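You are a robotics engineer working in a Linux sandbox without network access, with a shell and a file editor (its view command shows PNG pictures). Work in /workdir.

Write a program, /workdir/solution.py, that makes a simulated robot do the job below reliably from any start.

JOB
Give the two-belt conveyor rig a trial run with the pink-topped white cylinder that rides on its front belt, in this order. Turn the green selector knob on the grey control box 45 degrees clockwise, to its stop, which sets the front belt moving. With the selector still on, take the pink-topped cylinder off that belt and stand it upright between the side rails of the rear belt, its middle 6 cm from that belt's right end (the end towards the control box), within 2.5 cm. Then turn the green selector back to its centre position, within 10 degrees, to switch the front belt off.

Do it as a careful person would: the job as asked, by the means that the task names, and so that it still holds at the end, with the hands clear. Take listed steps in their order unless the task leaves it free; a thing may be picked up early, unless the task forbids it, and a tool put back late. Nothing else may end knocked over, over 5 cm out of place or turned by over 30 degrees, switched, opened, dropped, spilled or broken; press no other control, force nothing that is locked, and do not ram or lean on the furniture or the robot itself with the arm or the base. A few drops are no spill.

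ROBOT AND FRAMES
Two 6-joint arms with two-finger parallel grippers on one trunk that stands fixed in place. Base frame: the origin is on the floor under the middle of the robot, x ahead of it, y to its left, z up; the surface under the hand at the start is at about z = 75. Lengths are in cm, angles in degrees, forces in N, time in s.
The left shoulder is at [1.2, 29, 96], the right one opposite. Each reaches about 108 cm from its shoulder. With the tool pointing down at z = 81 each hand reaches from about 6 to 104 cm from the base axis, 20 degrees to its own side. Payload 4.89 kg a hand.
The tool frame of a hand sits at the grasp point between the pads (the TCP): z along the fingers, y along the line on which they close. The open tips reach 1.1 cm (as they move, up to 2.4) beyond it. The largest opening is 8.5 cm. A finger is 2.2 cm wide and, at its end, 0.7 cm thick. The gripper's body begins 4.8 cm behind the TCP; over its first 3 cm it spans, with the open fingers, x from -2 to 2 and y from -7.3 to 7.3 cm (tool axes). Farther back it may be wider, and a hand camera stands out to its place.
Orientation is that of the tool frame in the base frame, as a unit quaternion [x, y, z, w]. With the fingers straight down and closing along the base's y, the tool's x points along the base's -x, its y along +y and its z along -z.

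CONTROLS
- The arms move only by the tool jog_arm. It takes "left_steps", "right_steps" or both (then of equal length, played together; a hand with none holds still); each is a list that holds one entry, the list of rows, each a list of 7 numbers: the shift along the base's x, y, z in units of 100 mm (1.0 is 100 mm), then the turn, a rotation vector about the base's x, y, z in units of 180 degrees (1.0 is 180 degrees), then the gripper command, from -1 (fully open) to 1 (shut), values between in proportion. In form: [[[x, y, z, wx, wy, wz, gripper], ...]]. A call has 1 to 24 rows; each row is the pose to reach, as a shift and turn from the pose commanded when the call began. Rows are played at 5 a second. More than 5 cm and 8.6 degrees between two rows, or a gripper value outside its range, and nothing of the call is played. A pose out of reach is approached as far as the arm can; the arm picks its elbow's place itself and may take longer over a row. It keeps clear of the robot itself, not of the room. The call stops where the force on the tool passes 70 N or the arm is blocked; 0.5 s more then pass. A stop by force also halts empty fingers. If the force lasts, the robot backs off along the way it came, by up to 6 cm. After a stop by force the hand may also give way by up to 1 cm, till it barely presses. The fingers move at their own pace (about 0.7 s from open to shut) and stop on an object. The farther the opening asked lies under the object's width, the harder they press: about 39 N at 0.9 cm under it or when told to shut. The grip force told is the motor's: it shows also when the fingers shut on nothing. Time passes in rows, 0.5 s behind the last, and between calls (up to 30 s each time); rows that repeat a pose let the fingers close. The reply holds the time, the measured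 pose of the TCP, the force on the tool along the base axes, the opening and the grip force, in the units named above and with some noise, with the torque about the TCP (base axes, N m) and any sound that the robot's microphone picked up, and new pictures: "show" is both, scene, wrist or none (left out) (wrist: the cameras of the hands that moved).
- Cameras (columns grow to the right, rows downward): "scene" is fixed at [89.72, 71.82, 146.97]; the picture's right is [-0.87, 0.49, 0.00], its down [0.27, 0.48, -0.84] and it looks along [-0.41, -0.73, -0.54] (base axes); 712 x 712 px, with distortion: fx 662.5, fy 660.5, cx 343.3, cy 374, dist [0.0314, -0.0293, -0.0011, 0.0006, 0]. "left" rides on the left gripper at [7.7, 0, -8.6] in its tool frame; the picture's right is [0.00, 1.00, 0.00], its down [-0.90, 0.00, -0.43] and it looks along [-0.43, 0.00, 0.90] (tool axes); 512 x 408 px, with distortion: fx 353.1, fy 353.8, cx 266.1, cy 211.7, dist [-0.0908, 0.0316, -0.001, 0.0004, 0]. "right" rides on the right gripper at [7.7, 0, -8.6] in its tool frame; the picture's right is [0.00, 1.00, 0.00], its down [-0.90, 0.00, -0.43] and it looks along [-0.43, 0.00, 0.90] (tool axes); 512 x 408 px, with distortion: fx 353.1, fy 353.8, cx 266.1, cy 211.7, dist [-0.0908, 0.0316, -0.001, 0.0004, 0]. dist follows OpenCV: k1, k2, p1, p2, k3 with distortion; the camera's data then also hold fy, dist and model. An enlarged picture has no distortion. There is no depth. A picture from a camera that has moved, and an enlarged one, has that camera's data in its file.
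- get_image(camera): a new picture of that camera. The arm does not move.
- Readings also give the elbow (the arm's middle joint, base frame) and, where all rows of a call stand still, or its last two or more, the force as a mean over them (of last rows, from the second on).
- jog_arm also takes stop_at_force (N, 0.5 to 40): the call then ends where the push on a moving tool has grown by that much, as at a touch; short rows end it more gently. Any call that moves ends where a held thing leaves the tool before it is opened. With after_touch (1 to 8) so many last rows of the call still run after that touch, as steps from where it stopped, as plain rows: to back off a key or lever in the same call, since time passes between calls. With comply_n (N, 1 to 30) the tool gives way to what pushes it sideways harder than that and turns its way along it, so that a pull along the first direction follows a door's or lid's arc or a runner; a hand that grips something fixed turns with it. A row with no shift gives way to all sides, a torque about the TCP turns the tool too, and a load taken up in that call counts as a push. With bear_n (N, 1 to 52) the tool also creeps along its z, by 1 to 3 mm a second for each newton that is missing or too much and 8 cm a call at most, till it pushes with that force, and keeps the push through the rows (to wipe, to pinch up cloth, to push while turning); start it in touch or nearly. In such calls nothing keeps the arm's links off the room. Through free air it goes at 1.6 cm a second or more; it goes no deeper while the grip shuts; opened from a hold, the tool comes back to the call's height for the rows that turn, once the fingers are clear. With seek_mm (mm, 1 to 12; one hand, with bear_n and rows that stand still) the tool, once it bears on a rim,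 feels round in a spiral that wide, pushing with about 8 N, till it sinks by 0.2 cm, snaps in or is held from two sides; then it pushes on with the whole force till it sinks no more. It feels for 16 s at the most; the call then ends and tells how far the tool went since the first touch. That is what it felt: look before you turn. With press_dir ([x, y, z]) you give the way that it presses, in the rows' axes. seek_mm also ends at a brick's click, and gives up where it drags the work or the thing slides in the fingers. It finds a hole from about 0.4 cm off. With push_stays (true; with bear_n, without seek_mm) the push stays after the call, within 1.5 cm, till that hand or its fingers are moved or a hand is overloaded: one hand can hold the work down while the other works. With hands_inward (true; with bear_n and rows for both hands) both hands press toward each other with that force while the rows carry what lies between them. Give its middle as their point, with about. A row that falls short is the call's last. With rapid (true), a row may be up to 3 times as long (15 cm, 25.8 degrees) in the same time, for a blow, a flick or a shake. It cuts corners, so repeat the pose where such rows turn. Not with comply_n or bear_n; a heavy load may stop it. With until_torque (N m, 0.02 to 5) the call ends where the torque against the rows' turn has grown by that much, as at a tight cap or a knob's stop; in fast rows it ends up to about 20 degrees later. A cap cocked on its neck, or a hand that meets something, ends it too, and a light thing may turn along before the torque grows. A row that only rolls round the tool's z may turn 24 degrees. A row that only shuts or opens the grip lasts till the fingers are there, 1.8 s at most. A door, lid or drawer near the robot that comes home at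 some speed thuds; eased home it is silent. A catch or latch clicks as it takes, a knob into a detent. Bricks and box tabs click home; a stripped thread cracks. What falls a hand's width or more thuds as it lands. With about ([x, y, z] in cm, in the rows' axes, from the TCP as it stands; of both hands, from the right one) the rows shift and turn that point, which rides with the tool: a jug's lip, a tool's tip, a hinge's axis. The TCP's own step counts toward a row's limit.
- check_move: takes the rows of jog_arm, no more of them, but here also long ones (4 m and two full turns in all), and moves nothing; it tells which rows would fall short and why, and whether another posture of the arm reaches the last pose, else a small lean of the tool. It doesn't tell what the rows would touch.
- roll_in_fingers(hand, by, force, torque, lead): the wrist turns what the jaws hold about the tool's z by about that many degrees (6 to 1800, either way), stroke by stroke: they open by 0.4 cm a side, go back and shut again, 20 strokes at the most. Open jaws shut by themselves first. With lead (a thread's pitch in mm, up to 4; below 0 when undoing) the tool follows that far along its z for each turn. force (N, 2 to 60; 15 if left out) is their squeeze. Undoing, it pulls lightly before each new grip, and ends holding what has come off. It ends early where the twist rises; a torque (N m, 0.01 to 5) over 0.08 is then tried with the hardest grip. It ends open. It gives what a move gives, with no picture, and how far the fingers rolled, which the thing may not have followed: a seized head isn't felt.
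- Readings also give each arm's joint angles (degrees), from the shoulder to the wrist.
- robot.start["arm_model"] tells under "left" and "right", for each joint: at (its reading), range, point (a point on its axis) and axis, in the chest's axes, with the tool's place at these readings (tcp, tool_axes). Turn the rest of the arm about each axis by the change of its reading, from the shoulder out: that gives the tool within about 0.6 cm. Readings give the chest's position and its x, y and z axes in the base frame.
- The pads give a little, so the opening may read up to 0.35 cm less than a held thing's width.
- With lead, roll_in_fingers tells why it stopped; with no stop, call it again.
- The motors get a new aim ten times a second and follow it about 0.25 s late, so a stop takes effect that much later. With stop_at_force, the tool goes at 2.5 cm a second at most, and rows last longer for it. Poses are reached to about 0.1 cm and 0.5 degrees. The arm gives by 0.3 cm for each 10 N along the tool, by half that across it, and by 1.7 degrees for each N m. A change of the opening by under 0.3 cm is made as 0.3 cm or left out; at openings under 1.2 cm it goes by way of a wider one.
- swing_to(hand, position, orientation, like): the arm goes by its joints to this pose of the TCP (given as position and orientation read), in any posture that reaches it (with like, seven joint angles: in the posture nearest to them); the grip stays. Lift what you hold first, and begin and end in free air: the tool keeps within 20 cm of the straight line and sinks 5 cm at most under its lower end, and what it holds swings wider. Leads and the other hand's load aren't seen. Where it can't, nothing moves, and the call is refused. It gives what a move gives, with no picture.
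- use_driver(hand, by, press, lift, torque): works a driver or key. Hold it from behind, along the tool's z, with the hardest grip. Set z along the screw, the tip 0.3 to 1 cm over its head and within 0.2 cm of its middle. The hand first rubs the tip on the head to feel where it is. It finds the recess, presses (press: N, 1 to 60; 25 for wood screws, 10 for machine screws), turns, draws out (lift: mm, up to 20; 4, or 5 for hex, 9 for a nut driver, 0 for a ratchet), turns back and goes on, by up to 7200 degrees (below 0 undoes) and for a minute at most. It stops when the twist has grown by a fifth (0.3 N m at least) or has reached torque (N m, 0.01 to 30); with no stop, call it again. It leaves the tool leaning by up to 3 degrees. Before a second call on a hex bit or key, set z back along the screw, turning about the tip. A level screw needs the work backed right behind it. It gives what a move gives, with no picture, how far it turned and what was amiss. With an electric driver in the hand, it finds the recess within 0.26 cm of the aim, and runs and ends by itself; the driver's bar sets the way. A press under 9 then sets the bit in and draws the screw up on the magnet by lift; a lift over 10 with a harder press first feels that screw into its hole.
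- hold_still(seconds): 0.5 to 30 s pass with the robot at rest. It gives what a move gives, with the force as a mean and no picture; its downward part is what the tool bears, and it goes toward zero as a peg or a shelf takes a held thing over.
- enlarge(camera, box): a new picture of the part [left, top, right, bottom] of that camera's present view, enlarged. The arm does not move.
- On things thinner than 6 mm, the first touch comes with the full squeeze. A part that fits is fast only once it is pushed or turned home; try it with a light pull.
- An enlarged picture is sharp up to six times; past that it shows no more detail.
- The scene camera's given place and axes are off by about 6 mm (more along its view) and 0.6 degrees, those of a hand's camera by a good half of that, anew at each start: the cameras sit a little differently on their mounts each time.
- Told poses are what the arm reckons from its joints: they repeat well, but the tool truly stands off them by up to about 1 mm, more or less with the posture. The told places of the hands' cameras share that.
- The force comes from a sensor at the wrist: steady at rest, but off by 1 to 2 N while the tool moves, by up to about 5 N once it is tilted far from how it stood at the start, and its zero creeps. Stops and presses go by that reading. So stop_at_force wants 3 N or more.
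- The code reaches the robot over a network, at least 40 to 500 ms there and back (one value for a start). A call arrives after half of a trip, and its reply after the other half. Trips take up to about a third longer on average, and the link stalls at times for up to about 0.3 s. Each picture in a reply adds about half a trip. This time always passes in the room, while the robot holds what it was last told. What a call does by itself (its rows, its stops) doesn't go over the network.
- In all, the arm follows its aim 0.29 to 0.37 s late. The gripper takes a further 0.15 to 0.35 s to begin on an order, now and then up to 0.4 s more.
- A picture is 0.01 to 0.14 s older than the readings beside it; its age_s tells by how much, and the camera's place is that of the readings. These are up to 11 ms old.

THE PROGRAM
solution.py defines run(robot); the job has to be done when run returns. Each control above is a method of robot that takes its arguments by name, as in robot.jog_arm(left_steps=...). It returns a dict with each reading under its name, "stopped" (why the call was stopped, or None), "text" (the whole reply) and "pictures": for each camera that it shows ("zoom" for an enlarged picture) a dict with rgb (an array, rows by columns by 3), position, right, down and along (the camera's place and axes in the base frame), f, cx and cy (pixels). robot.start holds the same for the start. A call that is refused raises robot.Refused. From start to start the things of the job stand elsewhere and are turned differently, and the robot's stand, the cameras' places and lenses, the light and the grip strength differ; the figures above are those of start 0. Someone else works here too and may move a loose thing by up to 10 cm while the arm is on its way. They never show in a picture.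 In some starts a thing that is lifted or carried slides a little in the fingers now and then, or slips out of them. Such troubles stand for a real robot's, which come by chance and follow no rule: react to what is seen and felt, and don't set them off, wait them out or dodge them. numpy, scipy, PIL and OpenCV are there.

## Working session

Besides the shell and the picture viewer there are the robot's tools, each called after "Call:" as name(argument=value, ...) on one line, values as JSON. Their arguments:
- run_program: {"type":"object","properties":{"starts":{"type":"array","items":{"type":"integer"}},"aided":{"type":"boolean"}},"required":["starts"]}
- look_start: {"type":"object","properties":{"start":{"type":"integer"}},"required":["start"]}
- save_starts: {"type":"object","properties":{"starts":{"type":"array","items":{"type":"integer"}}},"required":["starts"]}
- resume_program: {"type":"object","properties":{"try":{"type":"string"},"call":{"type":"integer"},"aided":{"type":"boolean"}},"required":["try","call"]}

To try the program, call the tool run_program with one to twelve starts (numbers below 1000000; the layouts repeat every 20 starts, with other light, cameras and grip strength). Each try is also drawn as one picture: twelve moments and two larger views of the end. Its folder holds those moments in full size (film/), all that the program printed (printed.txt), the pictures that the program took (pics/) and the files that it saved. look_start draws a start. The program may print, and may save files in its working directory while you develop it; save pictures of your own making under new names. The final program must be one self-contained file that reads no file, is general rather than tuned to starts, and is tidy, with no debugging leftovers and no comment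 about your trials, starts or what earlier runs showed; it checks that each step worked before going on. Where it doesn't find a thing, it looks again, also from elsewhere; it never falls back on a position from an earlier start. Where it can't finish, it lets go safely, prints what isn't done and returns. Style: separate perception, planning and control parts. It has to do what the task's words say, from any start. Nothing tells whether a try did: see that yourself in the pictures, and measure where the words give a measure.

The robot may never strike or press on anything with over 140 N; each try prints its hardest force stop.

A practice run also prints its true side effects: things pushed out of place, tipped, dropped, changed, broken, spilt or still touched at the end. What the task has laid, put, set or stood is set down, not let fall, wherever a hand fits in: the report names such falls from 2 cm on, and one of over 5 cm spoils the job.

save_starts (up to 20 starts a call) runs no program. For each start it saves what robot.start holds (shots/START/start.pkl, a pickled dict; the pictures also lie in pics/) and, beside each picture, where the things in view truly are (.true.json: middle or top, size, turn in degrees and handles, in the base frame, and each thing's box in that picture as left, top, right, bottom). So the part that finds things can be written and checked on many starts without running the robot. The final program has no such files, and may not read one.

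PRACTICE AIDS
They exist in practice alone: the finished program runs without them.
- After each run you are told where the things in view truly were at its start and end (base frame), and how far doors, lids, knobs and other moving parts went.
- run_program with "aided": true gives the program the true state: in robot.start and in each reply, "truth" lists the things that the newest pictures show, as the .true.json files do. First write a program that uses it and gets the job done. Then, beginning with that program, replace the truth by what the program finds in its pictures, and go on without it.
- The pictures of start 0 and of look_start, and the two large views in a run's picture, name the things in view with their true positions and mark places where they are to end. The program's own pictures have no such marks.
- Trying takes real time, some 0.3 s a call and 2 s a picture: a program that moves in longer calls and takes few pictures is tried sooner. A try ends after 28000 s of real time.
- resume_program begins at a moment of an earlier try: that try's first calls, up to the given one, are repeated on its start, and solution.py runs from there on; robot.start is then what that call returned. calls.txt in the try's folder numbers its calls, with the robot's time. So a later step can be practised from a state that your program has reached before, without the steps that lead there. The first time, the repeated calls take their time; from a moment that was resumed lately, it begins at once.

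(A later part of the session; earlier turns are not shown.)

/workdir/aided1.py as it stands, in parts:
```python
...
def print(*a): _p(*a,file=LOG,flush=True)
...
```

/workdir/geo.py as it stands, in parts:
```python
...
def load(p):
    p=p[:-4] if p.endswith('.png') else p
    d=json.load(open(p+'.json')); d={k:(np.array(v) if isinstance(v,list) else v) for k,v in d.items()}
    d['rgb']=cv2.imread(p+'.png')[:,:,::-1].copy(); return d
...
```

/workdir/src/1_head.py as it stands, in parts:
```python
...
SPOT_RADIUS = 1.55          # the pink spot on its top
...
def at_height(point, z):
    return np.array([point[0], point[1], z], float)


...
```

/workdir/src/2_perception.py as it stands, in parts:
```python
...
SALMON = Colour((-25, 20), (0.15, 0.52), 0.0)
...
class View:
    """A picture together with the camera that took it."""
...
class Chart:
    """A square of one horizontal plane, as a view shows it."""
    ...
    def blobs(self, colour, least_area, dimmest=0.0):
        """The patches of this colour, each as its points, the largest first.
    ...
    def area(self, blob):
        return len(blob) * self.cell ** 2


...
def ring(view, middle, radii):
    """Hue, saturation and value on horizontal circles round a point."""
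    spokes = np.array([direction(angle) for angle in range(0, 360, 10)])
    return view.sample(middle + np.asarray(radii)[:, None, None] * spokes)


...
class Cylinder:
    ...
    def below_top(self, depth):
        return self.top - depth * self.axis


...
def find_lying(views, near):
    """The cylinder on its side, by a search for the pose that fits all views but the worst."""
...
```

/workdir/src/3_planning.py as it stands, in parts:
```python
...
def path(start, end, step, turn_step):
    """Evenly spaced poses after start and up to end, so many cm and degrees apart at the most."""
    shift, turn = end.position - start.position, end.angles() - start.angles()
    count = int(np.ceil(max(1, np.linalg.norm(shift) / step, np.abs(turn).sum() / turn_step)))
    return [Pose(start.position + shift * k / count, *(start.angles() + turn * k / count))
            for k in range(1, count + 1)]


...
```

```bash
cd /workdir && for s in 60 64 71 79; do echo == $s; grep -v find_spot runs/013_start$s/log.txt | sed -n '/FAKE/,$p' | cut -c1-230 | grep -v get_image | head -70; done
```

```text
== 60
FAKE SLIP at row 2
42 93.2 r [71.39, -7.88, 91.62] j6 159.8 F [-1.5, 0.2, -0.7] -0.1 w 5.53 0.1   ('TRUTH', [71.5, -3.9, 82.4], 90, [0.81, 0.56, 0.0])
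43 95.6 r [71.36, -7.89, 91.61] j6 159.9 F [-1.5, 0.5, -0.8] -0.11 w 6.8 0.0   ('TRUTH', [71.5, -3.9, 82.4], 90, [0.81, 0.56, 0.0])
44 97.5 r [71.34, -8.02, 97.06] j6 160.3 F [-1.1, -0.4, -1.3] -0.06 w 6.8 0.0   ('TRUTH', [71.5, -3.9, 82.4], 90, [0.81, 0.56, 0.0])
45 99.4 r [69.7, -15.49, 104.99] j6 159.6 F [-0.4, 0.7, -1.4] -0.08 w 8.53 0.0   ('TRUTH', [71.5, -3.9, 82.4], 90, [0.81, 0.56, 0.0])
47 102.3 r [64.2, -4.9, 105.01] j6 159.9 F [-1.0, -0.6, -0.7] -0.04 w 8.53 0.2   ('TRUTH', [71.5, -3.9, 82.4], 90, [0.81, 0.56, 0.0])
     find_standing None
49 105.2 r [59.0, -14.34, 105.01] j6 156.6 F [-0.8, 0.5, -0.5] -0.09 w 8.53 0.2   ('TRUTH', [71.5, -3.9, 82.4], 90, [0.81, 0.56, 0.0])
     find_standing None
51 108.3 r [71.33, -7.86, 104.97] j6 160.4 F [-2.2, -0.8, -0.8] -0.07 w 8.53 0.1   ('TRUTH', [71.5, -3.9, 82.4], 90, [0.81, 0.56, 0.0])
     find_standing None
     find_lying {'top': [74.66, -1.93, 82.84], 'axis': [0.82, 0.57, -0.06]}
     stands_at_goal False
53 check_move right hand would fall short: row 9, 10, 11 (row 9: joint 3 at its end (1 is at the shoulder); short 
54 check_move every row is in reach
55 114.2 r [71.74, -4.02, 90.58] j6 165.2 F [-0.7, 0.2, -0.2] 0.0 w 6.8 0.0   ('TRUTH', [71.5, -3.9, 82.4], 90, [0.81, 0.56, 0.0])
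56 118.3 r [71.71, -3.87, 83.62] j6 165.3 F [-0.3, -0.6, -0.7] 0.01 w 6.8 0.0   ('TRUTH', [71.5, -3.9, 82.4], 90, [0.81, 0.56, 0.0])
57 119.9 r [71.73, -3.99, 83.8] j6 165.3 F [0.0, -0.3, -0.9] 0.01 w 6.8 0.3   ('TRUTH', [71.5, -3.9, 82.4], 90, [0.81, 0.56, 0.0])
58 122.2 r [71.71, -3.98, 83.77] j6 165.2 F [0.2, -0.4, -0.8] 0.01 w 3.85 21.4   ('TRUTH', [71.7, -4.0, 82.3], 91, [0.81, 0.56, 0.0])
59 124.2 r [71.63, -3.92, 89.6] j6 165.3 F [-0.3, -0.3, -1.8] -0.01 w 3.85 21.8   ('TRUTH', [71.6, -4.0, 88.2], 91, [0.84, 0.56, -0.03])
60 129.7 r [71.73, -4.01, 89.58] j6 16.0 F [-0.6, -0.3, -0.7] 0.01 w 3.85 21.6   ('TRUTH', [71.8, -4.0, 88.2], 91, [-1.0, -0.06, -0.03])
61 132.1 r [71.72, -4.0, 89.55] j6 -18.1 F [-0.4, 0.4, -0.7] -0.01 w 3.85 21.9   ('TRUTH', [71.8, -4.0, 88.1], 91, [-0.81, -0.59, 0.0])
62 135.9 r [71.72, -3.86, 83.78] j6 -18.0 F [-0.2, -0.1, 0.8] 0.0 w 3.85 21.2 stopped in row 14 (right hand): the force on the tool changed by as much as was asked; the  ('TRUTH', [71.8, -3.8, 82.3], 91, [-0.81, -0.62, 0.0])
63 138.3 r [71.71, -3.86, 83.78] j6 -17.9 F [-0.1, 0.1, -0.2] 0.01 w 6.85 0.1   ('TRUTH', [71.7, -3.8, 82.3], 91, [-0.78, -0.62, 0.0])
64 141.0 r [71.68, -3.9, 97.08] j6 -18.5 F [-0.5, 0.0, -1.0] -0.02 w 6.85 0.1   ('TRUTH', [71.7, -3.8, 82.3], 91, [-0.78, -0.62, 0.0])
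65 146.6 r [70.78, -9.39, 102.69] j6 108.1 F [-0.8, 0.6, -1.0] -0.08 w 8.53 0.0   ('TRUTH', [71.7, -3.8, 82.3], 91, [-0.78, -0.62, 0.0])
66 149.7 r [70.4, -11.78, 105.02] j6 160.2 F [-1.3, 0.6, -1.4] -0.11 w 8.53 0.0   ('TRUTH', [71.7, -3.8, 82.3], 91, [-0.78, -0.62, 0.0])
68 152.3 r [64.42, -1.24, 105.05] j6 160.2 F [-1.0, -0.3, -0.7] -0.07 w 8.53 0.1   ('TRUTH', [71.7, -3.8, 82.3], 91, [-0.78, -0.62, 0.0])
     find_standing None
70 155.2 r [59.58, -11.03, 104.96] j6 157.5 F [-0.7, 0.0, -1.4] -0.05 w 8.53 0.1   ('TRUTH', [71.7, -3.8, 82.3], 91, [-0.78, -0.62, 0.0])
     find_standing None
72 158.5 r [71.73, -3.96, 104.98] j6 161.0 F [-1.6, -0.5, -1.0] -0.06 w 8.53 0.0   ('TRUTH', [71.7, -3.8, 82.3], 91, [-0.78, -0.62, 0.0])
     find_standing None
     find_lying {'top': [68.83, -6.28, 82.77], 'axis': [-0.79, -0.61, -0.03]}
     stands_at_goal False
74 check_move every row is in reach
75 163.4 r [70.67, -4.96, 90.31] j6 161.2 F [-0.8, 0.5, -0.1] -0.08 w 6.85 0.1   ('TRUTH', [71.7, -3.8, 82.3], 91, [-0.78, -0.62, 0.0])
76 167.5 r [70.66, -4.81, 83.4] j6 161.8 F [-1.3, 0.1, -0.6] -0.07 w 6.85 0.0   ('TRUTH', [71.7, -3.8, 82.3], 91, [-0.78, -0.62, 0.0])
77 169.0 r [70.6, -4.88, 83.61] j6 161.3 F [-0.9, 0.6, -0.9] -0.1 w 6.85 0.0   ('TRUTH', [71.7, -3.8, 82.3], 91, [-0.78, -0.62, 0.0])
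78 171.3 r [70.66, -4.93, 83.82] j6 161.4 F [-2.0, -0.2, 5.9] -0.05 w 3.8 21.7   ('TRUTH', [72.0, -4.0, 82.3], 91, [-0.81, -0.59, 0.0])
79 173.9 r [70.69, -4.85, 95.08] j6 161.4 F [-0.6, 0.2, -1.9] -0.07 w 3.8 21.8   ('TRUTH', [72.0, -3.9, 93.6], 90, [-0.81, -0.59, 0.0])
80 179.4 r [62.55, -7.66, 95.37] j6 34.1 F [-2.0, 0.2, -0.1] -0.2 w 3.8 21.8   ('TRUTH', [63.4, -6.4, 93.8], 44, [0.37, -0.56, 0.72])
81 182.5 r [59.16, -8.85, 95.42] j6 -16.5 F [-1.0, 0.4, -0.9] -0.16 w 3.8 22.3   ('TRUTH', [60.3, -7.9, 93.9], 1, [0.0, 0.0, 1.0])
82 184.3 r [59.15, -8.82, 91.55] j6 -16.5 F [-1.7, 0.1, -1.0] -0.19 w 3.8 22.2   ('TRUTH', [60.4, -7.9, 90.0], 1, [-0.03, 0.0, 1.0])
83 187.2 r [59.24, -8.74, 87.94] j6 -16.8 F [-1.7, -0.1, 0.6] -0.16 w 3.8 21.4 stopped in row 10 (right hand): the force on the tool changed by as much as was asked; the  ('TRUTH', [60.4, -7.8, 86.4], 0, '')
84 189.6 r [59.18, -8.81, 87.95] j6 -16.5 F [-1.6, -0.2, -0.7] -0.16 w 6.88 0.1   ('TRUTH', [60.4, -7.8, 86.4], 0, '')
85 191.9 r [59.3, -8.73, 97.14] j6 -16.2 F [-1.4, -0.2, -1.7] -0.16 w 6.88 0.0   ('TRUTH', [60.4, -7.8, 86.4], 0, '')
86 197.4 r [58.38, -14.26, 102.63] j6 105.0 F [-1.5, 0.2, -1.5] -0.13 w 8.53 0.0   ('TRUTH', [60.4, -7.8, 86.4], 0, '')
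87 200.6 r [58.08, -16.56, 105.05] j6 156.3 F [-0.9, 0.4, -0.6] -0.09 w 8.53 0.0   ('TRUTH', [60.4, -7.8, 86.4], 0, '')
89 203.1 r [51.72, -6.43, 105.02] j6 155.9 F [-0.4, 0.2, -0.5] -0.06 w 8.53 0.1   ('TRUTH', [60.4, -7.8, 86.4], 0, '')
     find_standing {'top': [60.43, -7.93, 90.1], 'axis': [0.0, 0.0, 1.0]}
     stands_at_goal False
91 206.2 r [60.46, -7.88, 94.09] j6 158.5 F [-1.7, 0.3, -0.3] -0.11 w 8.53 0.1   ('TRUTH', [60.4, -7.8, 86.4], 0, '')
93 210.9 r [60.25, -8.07, 87.79] j6 158.4 F [-1.0, 0.3, -0.3] -0.08 w 8.53 0.2   ('TRUTH', [60.4, -7.8, 86.4], 0, '')
95 214.6 r [60.26, -8.08, 87.79] j6 158.3 F [-1.3, 0.0, -0.1] -0.07 w 3.8 21.9   ('TRUTH', [60.5, -7.9, 86.4], 0, '')
96 216.3 r [60.29, -8.07, 91.67] j6 158.3 F [-0.7, 0.2, -1.8] -0.08 w 3.8 21.7   ('TRUTH', [60.5, -7.9, 90.3], 0, '')
97 220.3 r [84.82, -7.13, 91.51] j6 162.6 F [-1.2, 0.4, -1.6] -0.08 w 3.8 21.6   ('TRUTH', [85.1, -7.0, 90.1], 1, [-0.03, 0.0, 1.0])
99 222.5 r [84.75, -7.04, 91.63] j6 162.6 F [-1.1, 0.5, -1.5] -0.1 w 3.8 21.8   ('TRUTH', [85.0, -6.9, 90.3], 0, '')
100 224.2 r [84.75, -7.04, 91.63] j6 162.6 F [-1.0, 0.5, -1.2] -0.08 w 3.8 21.6   ('TRUTH', [85.0, -6.9, 90.2], 0, '')
101 227.3 r [84.85, -7.02, 87.79] j6 163.2 F [-1.1, 0.4, 0.1] -0.09 w 3.8 21.7 stopped in row 10 (right hand): the force on the tool changed by as much as was asked; the  ('TRUTH', [85.1, -6.9, 86.4], 0, '')
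102 229.7 r [84.84, -7.03, 87.79] j6 162.7 F [-1.4, 0.7, -0.1] -0.13 w 6.85 0.2   ('TRUTH', [85.1, -6.9, 86.4], 0, '')
103 232.0 r [84.87, -7.01, 97.04] j6 162.7 F [-1.4, 0.5, -1.4] -0.12 w 6.85 0.0   ('TRUTH', [85.1, -6.9, 86.4], 0, '')
104 233.9 r [82.56, -14.5, 105.08] j6 162.3 F [-0.4, 0.7, -1.1] -0.08 w 8.53 0.0   ('TRUTH', [85.1, -6.9, 86.4], 0, '')
106 236.7 r [77.8, -3.58, 104.97] j6 162.1 F [-1.1, 0.0, -1.0] -0.05 w 8.53 0.1   ('TRUTH', [85.1, -6.9, 86.4], 0, '')
     find_standing {'top': [85.1, -7.0, 90.1], 'axis': [0.0, 0.0, 1.0]}
     stands_at_goal True
108 240.0 r [64.14, -10.87, 109.99] j6 158.8 F [-0.6, 0.3, -0.8] -0.08 w 8.53 0.1   ('TRUTH', [85.1, -6.9, 86.4], 0, '')
109 245.6 r [64.17, -10.88, 110.01] j6 72.4 F [-0.7, 0.5, -0.9] -0.04 w 8.53 0.1   ('TRUTH', [85.1, -6.9, 86.4], 0, '')
110 249.7 r [64.15, -10.88, 110.0] j6 16.6 F [-0.9, 0.1, -0.3] -0.01 w 8.53 0.0   ('TRUTH', [85.1, -6.9, 86.4], 0, '')
111 252.5 r [49.48, -32.23, 109.93] j6 40.1 F [-0.4, 0.2, -0.9] 0.0 w 8.53 0.0   ('TRUTH', [85.1, -6.9, 86.4], 0, '')
== 64
FAKE SLIP at row 1
42 79.1 r [79.44, -2.98, 91.59] j6 161.8 F [-0.4, -0.4, -0.6] -0.02 w 5.6 0.1   ('TRUTH', [79.5, -3.7, 82.4], 89, [0.94, 0.34, 0.0])
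43 81.2 r [79.34, -3.05, 91.58] j6 161.8 F [0.0, -0.7, -0.4] 0.02 w 6.8 0.1   ('TRUTH', [78.9, -1.7, 82.4], 92, [0.94, 0.34, -0.03])
44 82.8 r [79.51, -3.08, 97.12] j6 161.7 F [-0.3, -0.5, -0.9] -0.02 w 6.8 0.0   ('TRUTH', [78.9, -1.7, 82.4], 92, [0.94, 0.34, -0.03])
45 84.5 r [77.84, -10.61, 104.93] j6 161.3 F [-0.4, -0.3, -1.0] -0.01 w 8.48 0.1   ('TRUTH', [78.9, -1.7, 82.4], 92, [0.94, 0.34, -0.03])
47 86.3 r [72.21, -0.02, 105.04] j6 161.8 F [0.1, -1.2, -0.1] 0.04 w 8.48 0.0   ('TRUTH', [78.9, -1.7, 82.4], 92, [0.94, 0.34, -0.03])
     find_standing None
49 88.4 r [67.03, -9.54, 105.0] j6 159.6 F [0.2, -0.2, -0.5] 0.0 w 8.48 0.1   ('TRUTH', [78.9, -1.7, 82.4], 92, [0.94, 0.34, -0.03])
     find_standing None
51 90.7 r [79.43, -2.95, 104.99] j6 162.3 F [-0.4, -0.7, -0.7] -0.01 w 8.48 0.0   ('TRUTH', [78.9, -1.7, 82.4], 92, [0.94, 0.34, -0.03])
     find_standing None
     find_lying {'top': [82.49, -0.54, 81.76], 'axis': [0.93, 0.36, -0.02]}
     stands_at_goal False
53 check_move right hand would fall short: row 2, 3, 4 (row 2: joint 3 at its end (1 is at the shoulder); short by
54 check_move every row is in reach
55 95.2 r [79.2, -1.85, 89.34] j6 167.9 F [0.0, -0.4, 0.1] 0.0 w 6.8 0.0   ('TRUTH', [78.9, -1.7, 82.4], 92, [0.94, 0.34, -0.03])
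56 99.1 r [79.14, -1.91, 82.58] j6 168.0 F [-1.3, -0.2, 3.8] -0.01 w 6.8 1.1   ('TRUTH', [78.9, -1.7, 82.4], 92, [0.94, 0.34, -0.03])
57 100.3 r [79.06, -1.81, 82.6] j6 167.6 F [-0.2, -0.6, 0.7] 0.0 w 6.8 0.2   ('TRUTH', [78.9, -1.7, 82.4], 92, [0.94, 0.34, -0.03])
58 103.0 r [78.53, -0.79, 83.15] j6 166.9 F [-16.9, 21.9, 8.0] 0.36 w 3.8 35.8   ('TRUTH', [78.8, -0.5, 82.5], 93, [0.84, 0.53, -0.06])
59 104.6 r [79.18, -1.84, 87.91] j6 169.1 F [-0.1, 0.2, -0.8] 0.0 w 3.8 34.6   ('TRUTH', [79.5, -1.6, 87.4], 96, [0.84, 0.5, -0.13])
60 109.8 r [79.23, -1.88, 88.26] j6 17.1 F [-0.3, -0.3, -0.5] -0.01 w 3.8 34.4   ('TRUTH', [78.8, -1.9, 87.7], 96, [-0.97, -0.03, -0.09])
61 111.8 r [79.08, -1.86, 88.34] j6 -17.2 F [-0.4, -0.1, -0.1] 0.0 w 3.8 34.4   ('TRUTH', [78.7, -2.0, 87.8], 96, [-0.78, -0.59, -0.12])
62 115.1 r [79.23, -1.82, 83.17] j6 -17.2 F [2.4, 0.3, 1.3] 0.01 w 3.8 33.7 stopped in row 13 (right hand): the force on the tool changed by as much as was asked; the  ('TRUTH', [78.9, -2.0, 82.7], 98, [-0.78, -0.59, -0.16])
63 117.1 r [79.17, -1.81, 83.14] j6 -17.0 F [0.0, -0.1, -0.1] 0.01 w 6.8 0.0   ('TRUTH', [79.9, -2.4, 82.4], 90, [-0.78, -0.59, 0.0])
64 119.5 r [79.18, -1.81, 97.12] j6 -17.1 F [0.4, -0.2, 0.3] -0.01 w 6.8 0.1   ('TRUTH', [79.9, -2.4, 82.4], 90, [-0.78, -0.59, 0.0])
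65 124.8 r [78.07, -7.34, 102.68] j6 109.1 F [-0.4, -0.3, -0.6] -0.02 w 8.48 0.1   ('TRUTH', [79.9, -2.4, 82.4], 90, [-0.78, -0.59, 0.0])
66 127.6 r [77.58, -9.44, 105.04] j6 161.4 F [-0.6, -0.5, -0.5] -0.01 w 8.48 0.1   ('TRUTH', [79.9, -2.4, 82.4], 90, [-0.78, -0.59, 0.0])
68 129.4 r [71.79, 0.95, 104.99] j6 161.8 F [0.0, -0.9, -0.6] 0.03 w 8.48 0.2   ('TRUTH', [79.9, -2.4, 82.4], 90, [-0.78, -0.59, 0.0])
     find_standing None
70 131.4 r [66.83, -8.63, 105.0] j6 159.4 F [0.1, -0.4, -0.5] 0.0 w 8.48 0.1   ('TRUTH', [79.9, -2.4, 82.4], 90, [-0.78, -0.59, 0.0])
     find_standing None
72 133.8 r [79.04, -1.85, 104.96] j6 162.6 F [-0.3, -0.8, -0.7] 0.02 w 8.48 0.0   ('TRUTH', [79.9, -2.4, 82.4], 90, [-0.78, -0.59, 0.0])
     find_standing None
     find_lying {'top': [76.97, -4.78, 81.58], 'axis': [-0.79, -0.61, -0.09]}
     stands_at_goal False
74 check_move every row is in reach
75 137.9 r [78.85, -3.36, 89.34] j6 161.1 F [-0.1, -0.2, -0.3] -0.01 w 6.8 0.0   ('TRUTH', [79.9, -2.4, 82.4], 90, [-0.78, -0.59, 0.0])
76 141.7 r [78.78, -3.43, 83.06] j6 161.2 F [0.1, -0.4, 0.7] -0.02 w 6.8 0.5 stopped in row 8 (right hand): the force on the tool changed by as much as was asked; the   ('TRUTH', [79.9, -2.4, 82.4], 90, [-0.78, -0.59, 0.0])
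77 142.9 r [78.79, -3.41, 83.25] j6 161.0 F [0.1, -0.1, -0.7] -0.02 w 6.8 0.0   ('TRUTH', [79.9, -2.4, 82.4], 90, [-0.78, -0.59, 0.0])
78 144.9 r [78.79, -3.41, 83.25] j6 161.1 F [0.0, -0.5, -0.3] 0.01 w 3.83 35.7   ('TRUTH', [80.0, -2.5, 82.4], 91, [-0.81, -0.59, -0.03])
79 147.3 r [78.8, -3.42, 95.32] j6 161.1 F [-0.2, -0.8, -1.1] 0.01 w 3.83 35.3   ('TRUTH', [80.0, -2.5, 94.4], 91, [-0.81, -0.59, -0.03])
80 152.5 r [71.68, -4.03, 95.23] j6 32.0 F [0.6, -0.4, -0.9] 0.06 w 3.83 36.1   ('TRUTH', [72.1, -3.0, 93.9], 40, [0.31, -0.53, 0.78])
81 155.1 r [69.1, -4.17, 95.36] j6 -13.7 F [0.3, -1.1, -0.7] 0.09 w 3.83 35.8   ('TRUTH', [69.9, -3.5, 93.9], 4, [-0.03, -0.06, 1.0])
82 156.5 r [69.06, -4.33, 91.48] j6 -13.6 F [0.0, -0.7, -1.2] 0.04 w 3.83 35.3   ('TRUTH', [69.9, -3.6, 90.1], 4, [-0.06, -0.06, 1.0])
83 159.1 r [69.15, -4.17, 87.92] j6 -13.7 F [0.7, -0.5, 0.1] 0.08 w 3.83 35.6 stopped in row 10 (right hand): the force on the tool changed by as much as was asked; the  ('TRUTH', [69.9, -3.5, 86.5], 3, [-0.03, -0.03, 1.0])
84 161.1 r [69.15, -4.17, 87.92] j6 -13.7 F [0.2, -1.0, -1.3] 0.08 w 6.84 0.1   ('TRUTH', [70.1, -3.3, 86.4], 0, '')
85 163.1 r [69.16, -4.15, 97.15] j6 -13.8 F [0.2, -0.7, -1.0] 0.04 w 6.84 0.0   ('TRUTH', [70.1, -3.3, 86.4], 0, '')
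86 168.5 r [68.19, -9.81, 102.7] j6 108.6 F [0.0, -0.2, -1.2] -0.02 w 8.52 0.1   ('TRUTH', [70.1, -3.3, 86.4], 0, '')
87 171.3 r [67.9, -12.06, 104.92] j6 159.4 F [-0.2, -0.5, -0.8] -0.01 w 8.52 0.2   ('TRUTH', [70.1, -3.3, 86.4], 0, '')
89 173.1 r [61.66, -1.71, 105.0] j6 159.7 F [-0.2, -0.9, -0.7] 0.01 w 8.52 0.0   ('TRUTH', [70.1, -3.3, 86.4], 0, '')
     find_standing {'top': [69.93, -3.42, 90.1], 'axis': [0.0, 0.0, 1.0]}
     stands_at_goal False
91 175.3 r [69.95, -3.44, 94.17] j6 160.3 F [0.0, -0.8, -0.3] 0.03 w 8.52 0.1   ('TRUTH', [70.1, -3.3, 86.4], 0, '')
93 179.2 r [69.92, -3.42, 87.74] j6 160.9 F [0.0, -0.8, -0.4] 0.03 w 8.52 0.2   ('TRUTH', [70.1, -3.3, 86.4], 0, '')
95 181.7 r [69.93, -3.43, 87.85] j6 160.9 F [0.0, -0.7, -0.7] 0.02 w 3.83 35.8   ('TRUTH', [70.1, -3.3, 86.4], 0, '')
96 183.2 r [70.08, -3.43, 91.59] j6 160.9 F [0.1, -0.2, -1.2] -0.01 w 3.83 36.2   ('TRUTH', [70.2, -3.3, 90.1], 0, '')
97 186.8 r [94.78, -2.16, 91.53] j6 164.0 F [-0.1, -0.5, -1.0] 0.01 w 3.83 35.6   ('TRUTH', [94.9, -2.0, 90.1], 0, '')
99 188.4 r [94.76, -2.15, 91.62] j6 164.1 F [0.0, -0.9, -1.3] 0.02 w 3.83 35.6   ('TRUTH', [94.9, -2.0, 90.2], 0, '')
100 189.7 r [94.76, -2.15, 91.62] j6 164.1 F [-0.3, -0.4, -1.4] -0.01 w 3.83 35.6   ('TRUTH', [94.9, -2.0, 90.2], 0, '')
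101 192.3 r [94.81, -2.29, 87.86] j6 164.3 F [-0.4, -0.2, 1.0] -0.01 w 3.83 35.1 stopped in row 10 (right hand): the force on the tool changed by as much as was asked; the  ('TRUTH', [95.0, -2.1, 86.4], 0, '')
102 194.4 r [94.81, -2.29, 87.86] j6 164.3 F [-0.1, -0.8, -0.1] 0.03 w 6.84 0.0   ('TRUTH', [95.0, -2.1, 86.4], 0, '')
103 196.4 r [94.79, -2.26, 97.1] j6 163.7 F [-0.2, -0.1, -1.1] -0.03 w 6.84 0.1   ('TRUTH', [95.0, -2.1, 86.4], 0, '')
104 198.0 r [92.66, -9.64, 104.95] j6 163.6 F [-0.4, 0.0, -1.2] -0.04 w 8.52 0.0   ('TRUTH', [95.0, -2.1, 86.4], 0, '')
106 199.8 r [87.71, 1.24, 105.06] j6 163.6 F [-0.1, -0.5, -0.8] 0.01 w 8.52 0.1   ('TRUTH', [95.0, -2.1, 86.4], 0, '')
     find_standing {'top': [94.81, -2.28, 90.1], 'axis': [0.0, 0.0, 1.0]}
     stands_at_goal True
108 202.7 r [64.36, -11.1, 109.96] j6 158.9 F [0.0, -0.4, -1.0] 0.0 w 8.52 0.1   ('TRUTH', [95.0, -2.1, 86.4], 0, '')
109 207.9 r [64.36, -11.07, 109.99] j6 72.6 F [0.0, -0.3, -0.2] 0.0 w 8.52 0.0   ('TRUTH', [95.0, -2.1, 86.4], 0, '')
110 211.8 r [64.38, -11.11, 109.97] j6 16.1 F [-0.1, -0.2, -0.1] 0.0 w 8.52 0.0   ('TRUTH', [95.0, -2.1, 86.4], 0, '')
111 214.2 r [59.46, -27.33, 109.96] j6 46.3 F [0.0, -0.2, -0.3] 0.0 w 8.52 0.0   ('TRUTH', [95.0, -2.1, 86.4], 0, '')
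== 71
FAKE SLIP at row 4
42 76.9 r [75.2, -2.38, 91.62] j6 161.5 F [-1.1, 1.4, 0.2] -0.14 w 5.53 0.0   ('TRUTH', [72.4, 1.7, 82.4], 90, [0.62, 0.78, 0.0])
43 78.8 r [75.18, -2.38, 91.61] j6 161.5 F [-1.2, 1.4, 0.3] -0.14 w 6.85 0.0   ('TRUTH', [72.4, 1.8, 82.4], 90, [0.59, 0.78, 0.0])
44 80.4 r [75.21, -2.35, 97.08] j6 161.0 F [-1.3, 1.6, 0.2] -0.16 w 6.85 0.0   ('TRUTH', [72.4, 1.8, 82.4], 90, [0.59, 0.78, 0.0])
45 81.9 r [73.75, -10.07, 105.04] j6 160.8 F [-0.8, 1.3, -0.1] -0.12 w 8.53 0.1   ('TRUTH', [72.4, 1.8, 82.4], 90, [0.59, 0.78, 0.0])
47 83.5 r [67.99, 0.34, 104.97] j6 160.9 F [-1.1, 0.9, 0.3] -0.12 w 8.53 0.0   ('TRUTH', [72.4, 1.8, 82.4], 90, [0.59, 0.78, 0.0])
     find_standing None
49 85.4 r [63.06, -9.35, 105.03] j6 158.7 F [-1.1, 1.7, 0.3] -0.17 w 8.53 0.2   ('TRUTH', [72.4, 1.8, 82.4], 90, [0.59, 0.78, 0.0])
     find_standing None
51 87.6 r [75.17, -2.33, 104.94] j6 161.8 F [-0.8, 1.2, 0.0] -0.12 w 8.53 0.0   ('TRUTH', [72.4, 1.8, 82.4], 90, [0.59, 0.78, 0.0])
     find_standing None
     find_lying {'top': [74.72, 4.98, 82.86], 'axis': [0.62, 0.78, 0.0]}
     stands_at_goal False
53 check_move right hand would fall short: row 8, 9, 10 (row 8: joint 3 at its end (1 is at the shoulder); short b
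54 check_move every row is in reach
55 92.2 r [72.45, 2.13, 90.35] j6 152.3 F [-0.2, 0.1, 0.3] 0.02 w 6.85 0.1   ('TRUTH', [72.4, 1.8, 82.4], 90, [0.59, 0.78, 0.0])
56 96.0 r [72.51, 2.21, 83.38] j6 152.4 F [0.0, 0.5, 0.6] 0.01 w 6.85 0.0   ('TRUTH', [72.4, 1.8, 82.4], 90, [0.59, 0.78, 0.0])
57 97.1 r [72.53, 2.06, 83.57] j6 152.3 F [0.1, 0.6, 0.0] 0.0 w 6.85 0.2   ('TRUTH', [72.4, 1.8, 82.4], 90, [0.59, 0.78, 0.0])
58 99.0 r [72.47, 2.17, 83.53] j6 152.4 F [0.3, 0.5, 0.5] 0.01 w 3.8 38.5   ('TRUTH', [72.2, 1.8, 82.3], 91, [0.62, 0.81, 0.0])
59 100.6 r [72.51, 2.19, 89.39] j6 152.4 F [0.2, 0.3, -0.2] -0.01 w 3.8 38.3   ('TRUTH', [72.3, 1.9, 88.2], 90, [0.62, 0.78, 0.0])
60 105.7 r [72.49, 2.19, 89.35] j6 2.7 F [0.4, 0.2, 0.1] 0.02 w 3.8 39.3   ('TRUTH', [72.8, 2.3, 88.1], 90, [-0.91, -0.34, 0.0])
61 107.2 r [72.44, 2.16, 89.34] j6 -17.9 F [0.7, -0.1, 0.0] 0.01 w 3.8 39.2   ('TRUTH', [72.7, 2.4, 88.1], 90, [-0.72, -0.66, 0.0])
62 110.6 r [72.56, 2.15, 83.57] j6 -17.6 F [0.7, 0.5, 1.2] 0.01 w 3.8 38.9 stopped in row 14 (right hand): the force on the tool changed by as much as was asked; the  ('TRUTH', [72.8, 2.4, 82.3], 90, [-0.72, -0.66, 0.0])
63 112.5 r [72.55, 2.15, 83.57] j6 -17.6 F [0.0, 0.4, 0.6] 0.01 w 6.8 0.0   ('TRUTH', [72.8, 2.4, 82.3], 91, [-0.75, -0.69, 0.0])
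64 114.9 r [72.51, 2.15, 97.08] j6 -17.6 F [0.6, 0.2, 0.1] 0.0 w 6.8 0.0   ('TRUTH', [72.8, 2.4, 82.3], 91, [-0.75, -0.69, 0.0])
65 120.0 r [71.9, -3.35, 102.7] j6 108.1 F [-0.7, 1.1, 0.2] -0.09 w 8.53 0.0   ('TRUTH', [72.8, 2.4, 82.3], 91, [-0.75, -0.69, 0.0])
66 122.8 r [71.57, -5.62, 105.05] j6 161.1 F [-1.5, 1.5, 0.0] -0.16 w 8.53 0.1   ('TRUTH', [72.8, 2.4, 82.3], 91, [-0.75, -0.69, 0.0])
68 124.4 r [64.95, 4.42, 104.95] j6 160.9 F [-0.6, 0.8, -0.2] -0.09 w 8.53 0.0   ('TRUTH', [72.8, 2.4, 82.3], 91, [-0.75, -0.69, 0.0])
     find_standing None
70 126.3 r [60.81, -5.59, 105.0] j6 158.6 F [-0.9, 1.7, -0.2] -0.15 w 8.53 0.0   ('TRUTH', [72.8, 2.4, 82.3], 91, [-0.75, -0.69, 0.0])
     find_standing None
72 128.7 r [72.46, 2.13, 104.95] j6 161.5 F [-0.9, 1.1, 0.5] -0.11 w 8.53 0.1   ('TRUTH', [72.8, 2.4, 82.3], 91, [-0.75, -0.69, 0.0])
     find_standing None
     find_lying {'top': [69.92, 0.11, 82.68], 'axis': [-0.75, -0.66, -0.02]}
     stands_at_goal False
74 check_move every row is in reach
75 132.6 r [71.65, 1.62, 90.34] j6 162.6 F [-1.3, 1.0, 0.4] -0.12 w 6.8 0.2   ('TRUTH', [72.8, 2.4, 82.3], 91, [-0.75, -0.69, 0.0])
76 136.4 r [71.62, 1.62, 83.16] j6 162.1 F [-1.1, 1.3, 0.6] -0.11 w 6.8 0.0   ('TRUTH', [72.8, 2.4, 82.3], 91, [-0.75, -0.69, 0.0])
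77 137.5 r [71.6, 1.59, 83.35] j6 162.1 F [-1.1, 1.6, 0.4] -0.15 w 6.8 0.0   ('TRUTH', [72.8, 2.4, 82.3], 91, [-0.75, -0.69, 0.0])
78 139.4 r [71.7, 1.66, 83.42] j6 162.1 F [-0.9, 1.4, 0.5] -0.15 w 3.88 39.4   ('TRUTH', [72.7, 2.5, 82.3], 90, [-0.75, -0.66, 0.0])
79 141.8 r [71.65, 1.61, 95.37] j6 162.1 F [-0.6, 1.4, -0.1] -0.13 w 3.88 38.7   ('TRUTH', [72.7, 2.5, 94.3], 90, [-0.75, -0.66, 0.0])
80 146.9 r [62.93, -2.33, 95.37] j6 35.3 F [-1.5, 2.7, -0.1] -0.36 w 3.88 38.4   ('TRUTH', [63.3, -1.3, 94.1], 43, [0.41, -0.56, 0.72])
81 149.7 r [59.36, -3.91, 95.4] j6 -15.7 F [-2.0, 2.7, -0.1] -0.43 w 3.88 38.8   ('TRUTH', [60.1, -3.2, 94.0], 1, [0.0, 0.0, 1.0])
82 151.0 r [59.33, -3.94, 91.62] j6 -15.7 F [-2.1, 2.4, -0.3] -0.42 w 3.88 39.1   ('TRUTH', [60.1, -3.2, 90.3], 1, [-0.03, -0.03, 0.97])
83 153.6 r [59.3, -3.93, 87.79] j6 -15.5 F [-2.0, 2.2, 1.0] -0.39 w 3.85 38.6 stopped in row 10 (right hand): the force on the tool changed by as much as was asked; the  ('TRUTH', [60.1, -3.2, 86.4], 1, [-0.03, -0.03, 1.0])
84 155.6 r [59.3, -3.93, 87.8] j6 -15.5 F [-2.3, 2.4, 0.2] -0.42 w 6.85 0.1   ('TRUTH', [60.1, -3.2, 86.4], 0, '')
85 157.5 r [59.35, -3.93, 97.1] j6 -15.8 F [-2.6, 2.3, -0.3] -0.45 w 6.85 0.0   ('TRUTH', [60.1, -3.2, 86.4], 0, '')
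86 162.7 r [58.91, -9.5, 102.66] j6 106.4 F [-1.3, 2.0, -0.2] -0.21 w 8.53 0.0   ('TRUTH', [60.1, -3.2, 86.4], 0, '')
87 165.4 r [58.77, -11.71, 105.08] j6 156.9 F [-1.2, 1.5, -0.2] -0.17 w 8.53 0.1   ('TRUTH', [60.1, -3.2, 86.4], 0, '')
89 167.2 r [51.73, -1.98, 104.95] j6 157.5 F [-0.2, 1.0, -0.2] -0.06 w 8.53 0.0   ('TRUTH', [60.1, -3.2, 86.4], 0, '')
     find_standing {'top': [60.03, -3.01, 90.1], 'axis': [0.0, 0.0, 1.0]}
     stands_at_goal False
91 169.5 r [60.07, -3.0, 94.11] j6 158.8 F [-0.7, 1.6, 0.2] -0.14 w 8.53 0.2   ('TRUTH', [60.1, -3.2, 86.4], 0, '')
93 173.2 r [59.91, -3.14, 87.8] j6 158.8 F [-0.9, 1.3, 0.7] -0.12 w 8.53 0.0   ('TRUTH', [60.1, -3.2, 86.4], 0, '')
95 175.9 r [60.05, -3.16, 87.83] j6 158.7 F [-0.6, 1.2, 0.7] -0.11 w 3.85 38.0   ('TRUTH', [60.0, -3.2, 86.4], 0, '')
96 177.3 r [59.89, -3.1, 91.57] j6 159.3 F [-0.9, 1.4, -0.2] -0.14 w 3.85 38.7   ('TRUTH', [59.9, -3.1, 90.2], 0, '')
97 180.8 r [84.81, -1.81, 91.57] j6 163.0 F [-0.9, 1.4, 0.1] -0.13 w 3.85 38.9   ('TRUTH', [84.8, -1.8, 90.2], 0, '')
99 182.1 r [84.74, -1.69, 91.59] j6 163.5 F [-1.3, 1.0, 0.1] -0.12 w 3.85 38.6   ('TRUTH', [84.7, -1.7, 90.2], 0, '')
100 183.2 r [84.88, -1.88, 91.58] j6 162.8 F [-0.8, 1.7, -0.2] -0.15 w 3.85 38.1   ('TRUTH', [84.8, -1.9, 90.2], 0, '')
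101 185.8 r [84.97, -1.84, 87.84] j6 162.9 F [-0.5, 1.9, 1.5] -0.13 w 3.85 38.8 stopped in row 10 (right hand): the force on the tool changed by as much as was asked; the  ('TRUTH', [85.0, -1.9, 86.4], 0, '')
102 187.8 r [84.96, -1.85, 87.84] j6 163.4 F [-0.6, 1.3, 0.4] -0.12 w 6.85 0.1   ('TRUTH', [84.9, -1.9, 86.4], 0, '')
103 189.7 r [84.94, -1.85, 97.1] j6 162.8 F [-0.9, 1.7, 0.0] -0.15 w 6.85 0.1   ('TRUTH', [84.9, -1.9, 86.4], 0, '')
104 191.3 r [83.14, -9.52, 105.01] j6 162.5 F [-1.0, 2.3, 0.4] -0.2 w 8.53 0.2   ('TRUTH', [84.9, -1.9, 86.4], 0, '')
106 193.1 r [77.69, 1.22, 104.96] j6 162.2 F [-0.4, 0.9, 0.0] -0.08 w 8.53 0.0   ('TRUTH', [84.9, -1.9, 86.4], 0, '')
     find_standing {'top': [84.89, -1.63, 90.1], 'axis': [0.0, 0.0, 1.0]}
     stands_at_goal True
108 195.4 r [62.51, -7.9, 110.03] j6 158.7 F [-0.5, 1.9, -0.1] -0.15 w 8.53 0.2   ('TRUTH', [84.9, -1.9, 86.4], 0, '')
109 200.6 r [62.56, -7.91, 110.04] j6 74.6 F [-0.5, 0.7, -0.2] -0.04 w 8.53 0.1   ('TRUTH', [84.9, -1.9, 86.4], 0, '')
110 204.3 r [62.47, -7.93, 110.05] j6 19.4 F [0.6, 0.7, 0.2] 0.0 w 8.53 0.1   ('TRUTH', [84.9, -1.9, 86.4], 0, '')
111 206.7 r [49.51, -27.1, 110.06] j6 47.1 F [0.6, 0.0, -0.1] 0.0 w 8.53 0.1   ('TRUTH', [84.9, -1.9, 86.4], 0, '')
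== 79
FAKE SLIP at row 6
44 87.2 l [94.22, 2.58, 91.59] j6 164.8 F [-1.1, -1.5, 1.2] 0.23 w 5.6 0.0   ('TRUTH', [89.3, 9.9, 82.5], 112, [-0.12, 0.91, -0.38])
45 89.3 l [94.3, 2.5, 91.6] j6 164.7 F [-1.0, -1.0, 1.6] 0.19 w 6.8 0.0   ('TRUTH', [89.3, 9.9, 82.5], 112, [-0.12, 0.91, -0.38])
46 91.1 l [94.2, 2.54, 97.11] j6 164.2 F [-0.6, -1.1, 1.0] 0.17 w 6.8 0.2   ('TRUTH', [89.3, 9.9, 82.5], 112, [-0.12, 0.91, -0.38])
47 92.8 l [87.18, -0.86, 104.99] j6 164.6 F [-0.4, -1.4, 1.1] 0.15 w 8.48 0.1   ('TRUTH', [89.3, 9.9, 82.5], 112, [-0.12, 0.91, -0.38])
49 94.8 l [92.1, 10.11, 105.03] j6 164.4 F [-0.6, -1.4, 1.5] 0.18 w 8.48 0.0   ('TRUTH', [89.3, 9.9, 82.5], 112, [-0.12, 0.91, -0.38])
     find_standing None
51 97.1 l [81.44, 8.22, 105.0] j6 163.1 F [-0.4, -0.9, 1.2] 0.15 w 8.48 0.1   ('TRUTH', [89.3, 9.9, 82.5], 112, [-0.12, 0.91, -0.38])
     find_standing None
53 100.0 l [94.24, 2.65, 104.92] j6 164.8 F [-0.8, -1.4, 1.3] 0.2 w 8.48 0.0   ('TRUTH', [89.3, 9.9, 82.5], 112, [-0.12, 0.91, -0.38])
     find_standing None
     find_lying {'top': [88.95, 13.0, 81.29], 'axis': [-0.14, 0.89, -0.43]}
     stands_at_goal False
55 check_move every row is in reach
56 105.9 l [89.29, 10.95, 89.87] j6 103.3 F [-0.9, -0.7, 1.1] 0.19 w 6.8 0.0   ('TRUTH', [89.3, 9.9, 82.5], 112, [-0.12, 0.91, -0.38])
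57 109.8 l [89.24, 10.96, 82.74] j6 102.4 F [-1.5, -0.5, 1.4] 0.24 w 6.8 0.0   ('TRUTH', [89.3, 9.9, 82.5], 112, [-0.12, 0.91, -0.38])
58 111.2 l [89.23, 10.97, 82.95] j6 103.3 F [-1.1, -0.7, 1.0] 0.2 w 6.8 0.0   ('TRUTH', [89.3, 9.9, 82.5], 112, [-0.12, 0.91, -0.38])
59 113.2 l [89.34, 10.88, 82.97] j6 103.3 F [-1.4, -0.6, 1.0] 0.23 w 3.89 23.3   ('TRUTH', [89.5, 9.8, 82.5], 110, [-0.16, 0.94, -0.34])
60 115.7 l [89.23, 10.97, 95.13] j6 103.2 F [-1.1, -0.9, 0.0] 0.19 w 3.89 23.3   ('TRUTH', [89.4, 9.9, 94.6], 110, [-0.16, 0.94, -0.31])
61 121.0 l [79.22, 4.88, 95.08] j6 31.6 F [-1.2, -1.5, 1.7] 0.31 w 3.89 23.4   ('TRUTH', [79.6, 4.0, 94.4], 50, [0.41, 0.66, 0.62])
62 124.3 l [74.13, 1.78, 95.19] j6 -12.7 F [-1.0, -1.6, 1.5] 0.33 w 3.89 23.9   ('TRUTH', [74.8, 1.2, 94.4], 5, [-0.06, 0.06, 1.0])
63 125.7 l [74.15, 1.81, 91.21] j6 -12.6 F [-1.3, -2.4, 2.1] 0.44 w 3.89 23.0   ('TRUTH', [74.8, 1.2, 90.5], 6, [-0.06, 0.09, 1.0])
64 128.7 l [74.14, 1.78, 87.32] j6 -12.8 F [-1.1, -2.4, 3.4] 0.42 w 3.89 24.0 stopped in row 11 (left hand): the force on the tool changed by as much as was asked; the   ('TRUTH', [74.8, 1.2, 86.6], 6, [-0.06, 0.06, 0.97])
65 130.8 l [74.15, 1.79, 87.32] j6 -12.8 F [-1.2, -2.4, 2.4] 0.43 w 6.77 0.1   ('TRUTH', [75.0, 1.1, 86.4], 0, '')
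66 132.9 l [74.12, 1.83, 97.07] j6 -12.8 F [-1.1, -2.2, 1.8] 0.38 w 6.77 0.1   ('TRUTH', [75.0, 1.1, 86.4], 0, '')
67 138.2 l [68.77, -0.15, 102.9] j6 114.6 F [-0.8, -1.4, 1.0] 0.23 w 8.51 0.1   ('TRUTH', [75.0, 1.1, 86.4], 0, '')
68 140.9 l [66.81, -0.8, 105.01] j6 161.6 F [-1.0, -1.2, 0.7] 0.2 w 8.51 0.1   ('TRUTH', [75.0, 1.1, 86.4], 0, '')
70 142.9 l [72.86, 9.51, 105.01] j6 161.6 F [-1.1, -1.1, 1.7] 0.2 w 8.51 0.1   ('TRUTH', [75.0, 1.1, 86.4], 0, '')
     find_standing {'top': [75.19, 0.91, 90.1], 'axis': [0.0, 0.0, 1.0]}
     stands_at_goal False
72 145.4 l [75.17, 0.91, 94.06] j6 163.0 F [-0.9, -0.8, 1.4] 0.17 w 8.51 0.0   ('TRUTH', [75.0, 1.1, 86.4], 0, '')
74 149.5 l [75.09, 0.98, 87.85] j6 162.5 F [-0.6, -1.0, 1.6] 0.17 w 8.51 0.0   ('TRUTH', [75.0, 1.1, 86.4], 0, '')
76 152.6 l [75.01, 1.02, 87.75] j6 162.6 F [-0.3, -0.9, 1.9] 0.16 w 3.83 23.5   ('TRUTH', [75.0, 1.0, 86.4], 0, '')
77 154.1 l [75.06, 1.02, 91.6] j6 162.5 F [-0.3, -1.1, 0.6] 0.14 w 3.83 23.5   ('TRUTH', [75.0, 1.0, 90.3], 1, [0.0, 0.0, 0.97])
78 157.8 l [100.03, 2.81, 91.54] j6 165.8 F [-1.0, -1.3, 1.3] 0.2 w 3.83 23.4   ('TRUTH', [99.9, 2.9, 89.1], 2, [-0.03, 0.0, 1.0])
80 159.7 l [99.94, 2.85, 91.71] j6 165.6 F [-0.8, -1.6, 1.1] 0.21 w 3.83 23.2   ('TRUTH', [99.9, 2.9, 89.3], 3, [-0.06, 0.0, 0.97])
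81 161.0 l [100.16, 2.82, 91.55] j6 165.5 F [-1.2, -1.5, 1.1] 0.22 w 3.83 23.4   ('TRUTH', [100.1, 2.9, 89.1], 2, [-0.06, 0.0, 1.0])
82 163.3 l [100.07, 2.86, 88.88] j6 165.2 F [-0.3, -2.1, 2.6] 0.24 w 3.83 23.6 stopped in row 8 (left hand): the force on the tool changed by as much as was asked; the c  ('TRUTH', [100.0, 2.9, 86.5], 2, [-0.03, 0.0, 1.0])
83 165.4 l [100.07, 2.85, 88.9] j6 165.5 F [-0.9, -1.5, 1.3] 0.22 w 6.84 0.1   ('TRUTH', [100.1, 2.9, 86.4], 0, '')
84 167.5 l [100.09, 2.84, 97.04] j6 165.7 F [-0.4, -1.4, 0.9] 0.17 w 6.84 0.0   ('TRUTH', [100.1, 2.9, 86.4], 0, '')
85 169.2 l [93.21, -0.78, 104.99] j6 164.9 F [-0.3, -0.9, 1.3] 0.15 w 8.51 0.0   ('TRUTH', [100.1, 2.9, 86.4], 0, '')
87 171.5 l [97.86, 10.31, 105.03] j6 164.8 F [-0.8, -2.0, 1.3] 0.25 w 8.51 0.1   ('TRUTH', [100.1, 2.9, 86.4], 0, '')
     find_standing {'top': [100.33, 2.72, 90.1], 'axis': [0.0, 0.0, 1.0]}
     stands_at_goal True
89 175.0 l [68.36, 20.43, 110.05] j6 159.8 F [0.0, -1.9, 1.1] 0.21 w 8.51 0.2   ('TRUTH', [100.1, 2.9, 86.4], 0, '')
90 180.2 l [68.4, 20.43, 110.04] j6 66.6 F [-0.1, 0.0, 0.7] 0.04 w 8.51 0.1   ('TRUTH', [100.1, 2.9, 86.4], 0, '')
91 184.1 l [68.4, 20.44, 110.06] j6 7.2 F [0.1, -0.1, 0.2] 0.03 w 8.51 0.2   ('TRUTH', [100.1, 2.9, 86.4], 0, '')
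92 186.8 l [44.99, 39.97, 115.93] j6 -17.3 F [0.5, -0.2, 0.1] 0.01 w 8.51 0.1   ('TRUTH', [100.1, 2.9, 86.4], 0, '')
93 189.3 r [64.67, -22.29, 115.93] j6 51.1 F [-0.1, -0.4, 0.0] 0.03 w 8.51 0.0   ('TRUTH', [100.1, 2.9, 86.4], 0, '')
94 192.0 r [64.57, -22.25, 87.35] j6 51.1 F [0.3, -0.1, 0.1] 0.03 w 3.44 0.1   ('TRUTH', [100.1, 2.9, 86.4], 0, '')
95 195.0 r [64.65, -22.28, 82.56] j6 51.1 F [0.3, 0.1, 0.4] 0.03 w 3.44 0.0   ('TRUTH', [100.1, 2.9, 86.4], 0, '')
96 197.1 r [64.64, -22.26, 82.45] j6 51.0 F [0.9, 1.7, 0.2] 0.02 w 1.01 12.2   ('TRUTH', [100.1, 2.9, 86.4], 0, '')
97 199.6 r [64.65, -22.21, 82.46] j6 6.0 F [3.0, 3.7, -0.1] 0.02 w 1.01 12.4  ['heard: click'] ('TRUTH', [100.1, 2.9, 86.4], 0, '')
98 202.1 r [64.59, -22.43, 82.56] j6 6.0 F [0.3, 0.3, 0.4] 0.01 w 3.4 0.0   ('TRUTH', [100.1, 2.9, 86.4], 0, '')
99 203.8 r [64.63, -22.26, 88.26] j6 6.0 F [0.1, 0.2, -0.3] -0.01 w 3.4 0.2   ('TRUTH', [100.1, 2.9, 86.4], 0, '')
100 207.4 r [64.62, -22.27, 89.32] j6 -83.8 F [0.0, 0.3, -0.2] 0.0 w 8.48 0.0   ('TRUTH', [100.1, 2.9, 86.4], 0, '')
     measure_bar [[64.86, -22.84, 81.3], -0.0]
102 211.5 r [64.61, -22.28, 110.0] j6 6.2 F [-0.1, 0.0, -0.4] 0.0 w 8.48 0.0   ('TRUTH', [100.1, 2.9, 86.4], 0, '')
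```

```bash
cd /workdir && cat > /tmp/t45.py <<'E'
import sys; sys.path.insert(0,'/workdir')
exec(open('src/1_head.py').read()+open('src/2_perception.py').read())
from data import *
V=[View(load(f'runs/013_start45/pics/{k}_left.png')) for k in ('060','062','064','067')]
near=np.array([76.9,2.67,91.6])
l=find_lying(V,near); print(l, l and l.below_top(3.7))
# fill ratios of accepted spots
def fills(view,z,near,reach):
    chart=Chart(view,at_height(near,z),reach,max(0.03,reach/400)); out=[]
    for blob in chart.blobs(SALMON,1.5,dimmest=0.65):
        (x,y),radius=cv2.minEnclosingCircle(blob[:,:2].astype(np.float32)); centre=np.array([x,y,z])
        f=chart.area(blob)/(np.pi*radius**2)
        if not 0.55<radius/SPOT_RADIUS<1.4 or f<0.6: continue
        inside=np.median(ring(view,centre,[0.3*radius,0.5*radius])[...,2]); rim=ring(view,centre,np.linspace(1.0,1.24,4)*radius)[...,2]
        sh=np.mean(rim.min(0)<0.62*inside)
        if sh>=0.85: out.append((round(x,1),round(y,1),round(radius,2),round(f,2),round(sh,2),rim[0].min()>0))
    return out
import glob
for p in sorted(glob.glob('runs/013_start45/pics/*left.png'))[1:40]:
    print(p[-12:],fills(View(load(p)),90.1,[68,2,0],20))
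E
python /tmp/t45.py
```

```text
None None
040_left.png []
043_left.png [(59.8, 1.7, 1.47, 0.8, np.float64(1.0), np.True_)]
046_left.png [(59.7, 1.6, 1.47, 0.8, np.float64(1.0), np.True_), (75.0, 4.4, 1.24, 0.68, np.float64(0.89), np.True_)]
048_left.png [(59.7, 1.7, 1.48, 0.8, np.float64(1.0), np.True_)]
051_left.png [(59.7, 1.8, 1.5, 0.81, np.float64(1.0), np.True_)]
060_left.png [(66.2, 1.4, 1.09, 0.62, np.float64(0.92), np.True_)]
062_left.png []
064_left.png []
067_left.png [(68.2, 2.1, 1.08, 0.63, np.float64(0.89), np.True_)]
069_left.png []
073_left.png []
075_left.png []
078_left.png []
080_left.png []
083_left.png []
085_left.png []
087_left.png []
090_left.png []
092_left.png []
094_left.png []
097_left.png []
099_left.png []
102_left.png []
104_left.png []
106_left.png []
109_left.png []
111_left.png [(66.4, 1.3, 1.09, 0.62, np.float64(0.89), np.True_)]
113_left.png []
116_left.png []
118_left.png [(68.4, 2.1, 1.11, 0.62, np.float64(0.92), np.True_)]
120_left.png []
124_left.png []
126_left.png []
128_left.png []
131_left.png []
133_left.png []
135_left.png []
138_left.png []
140_left.png []
```

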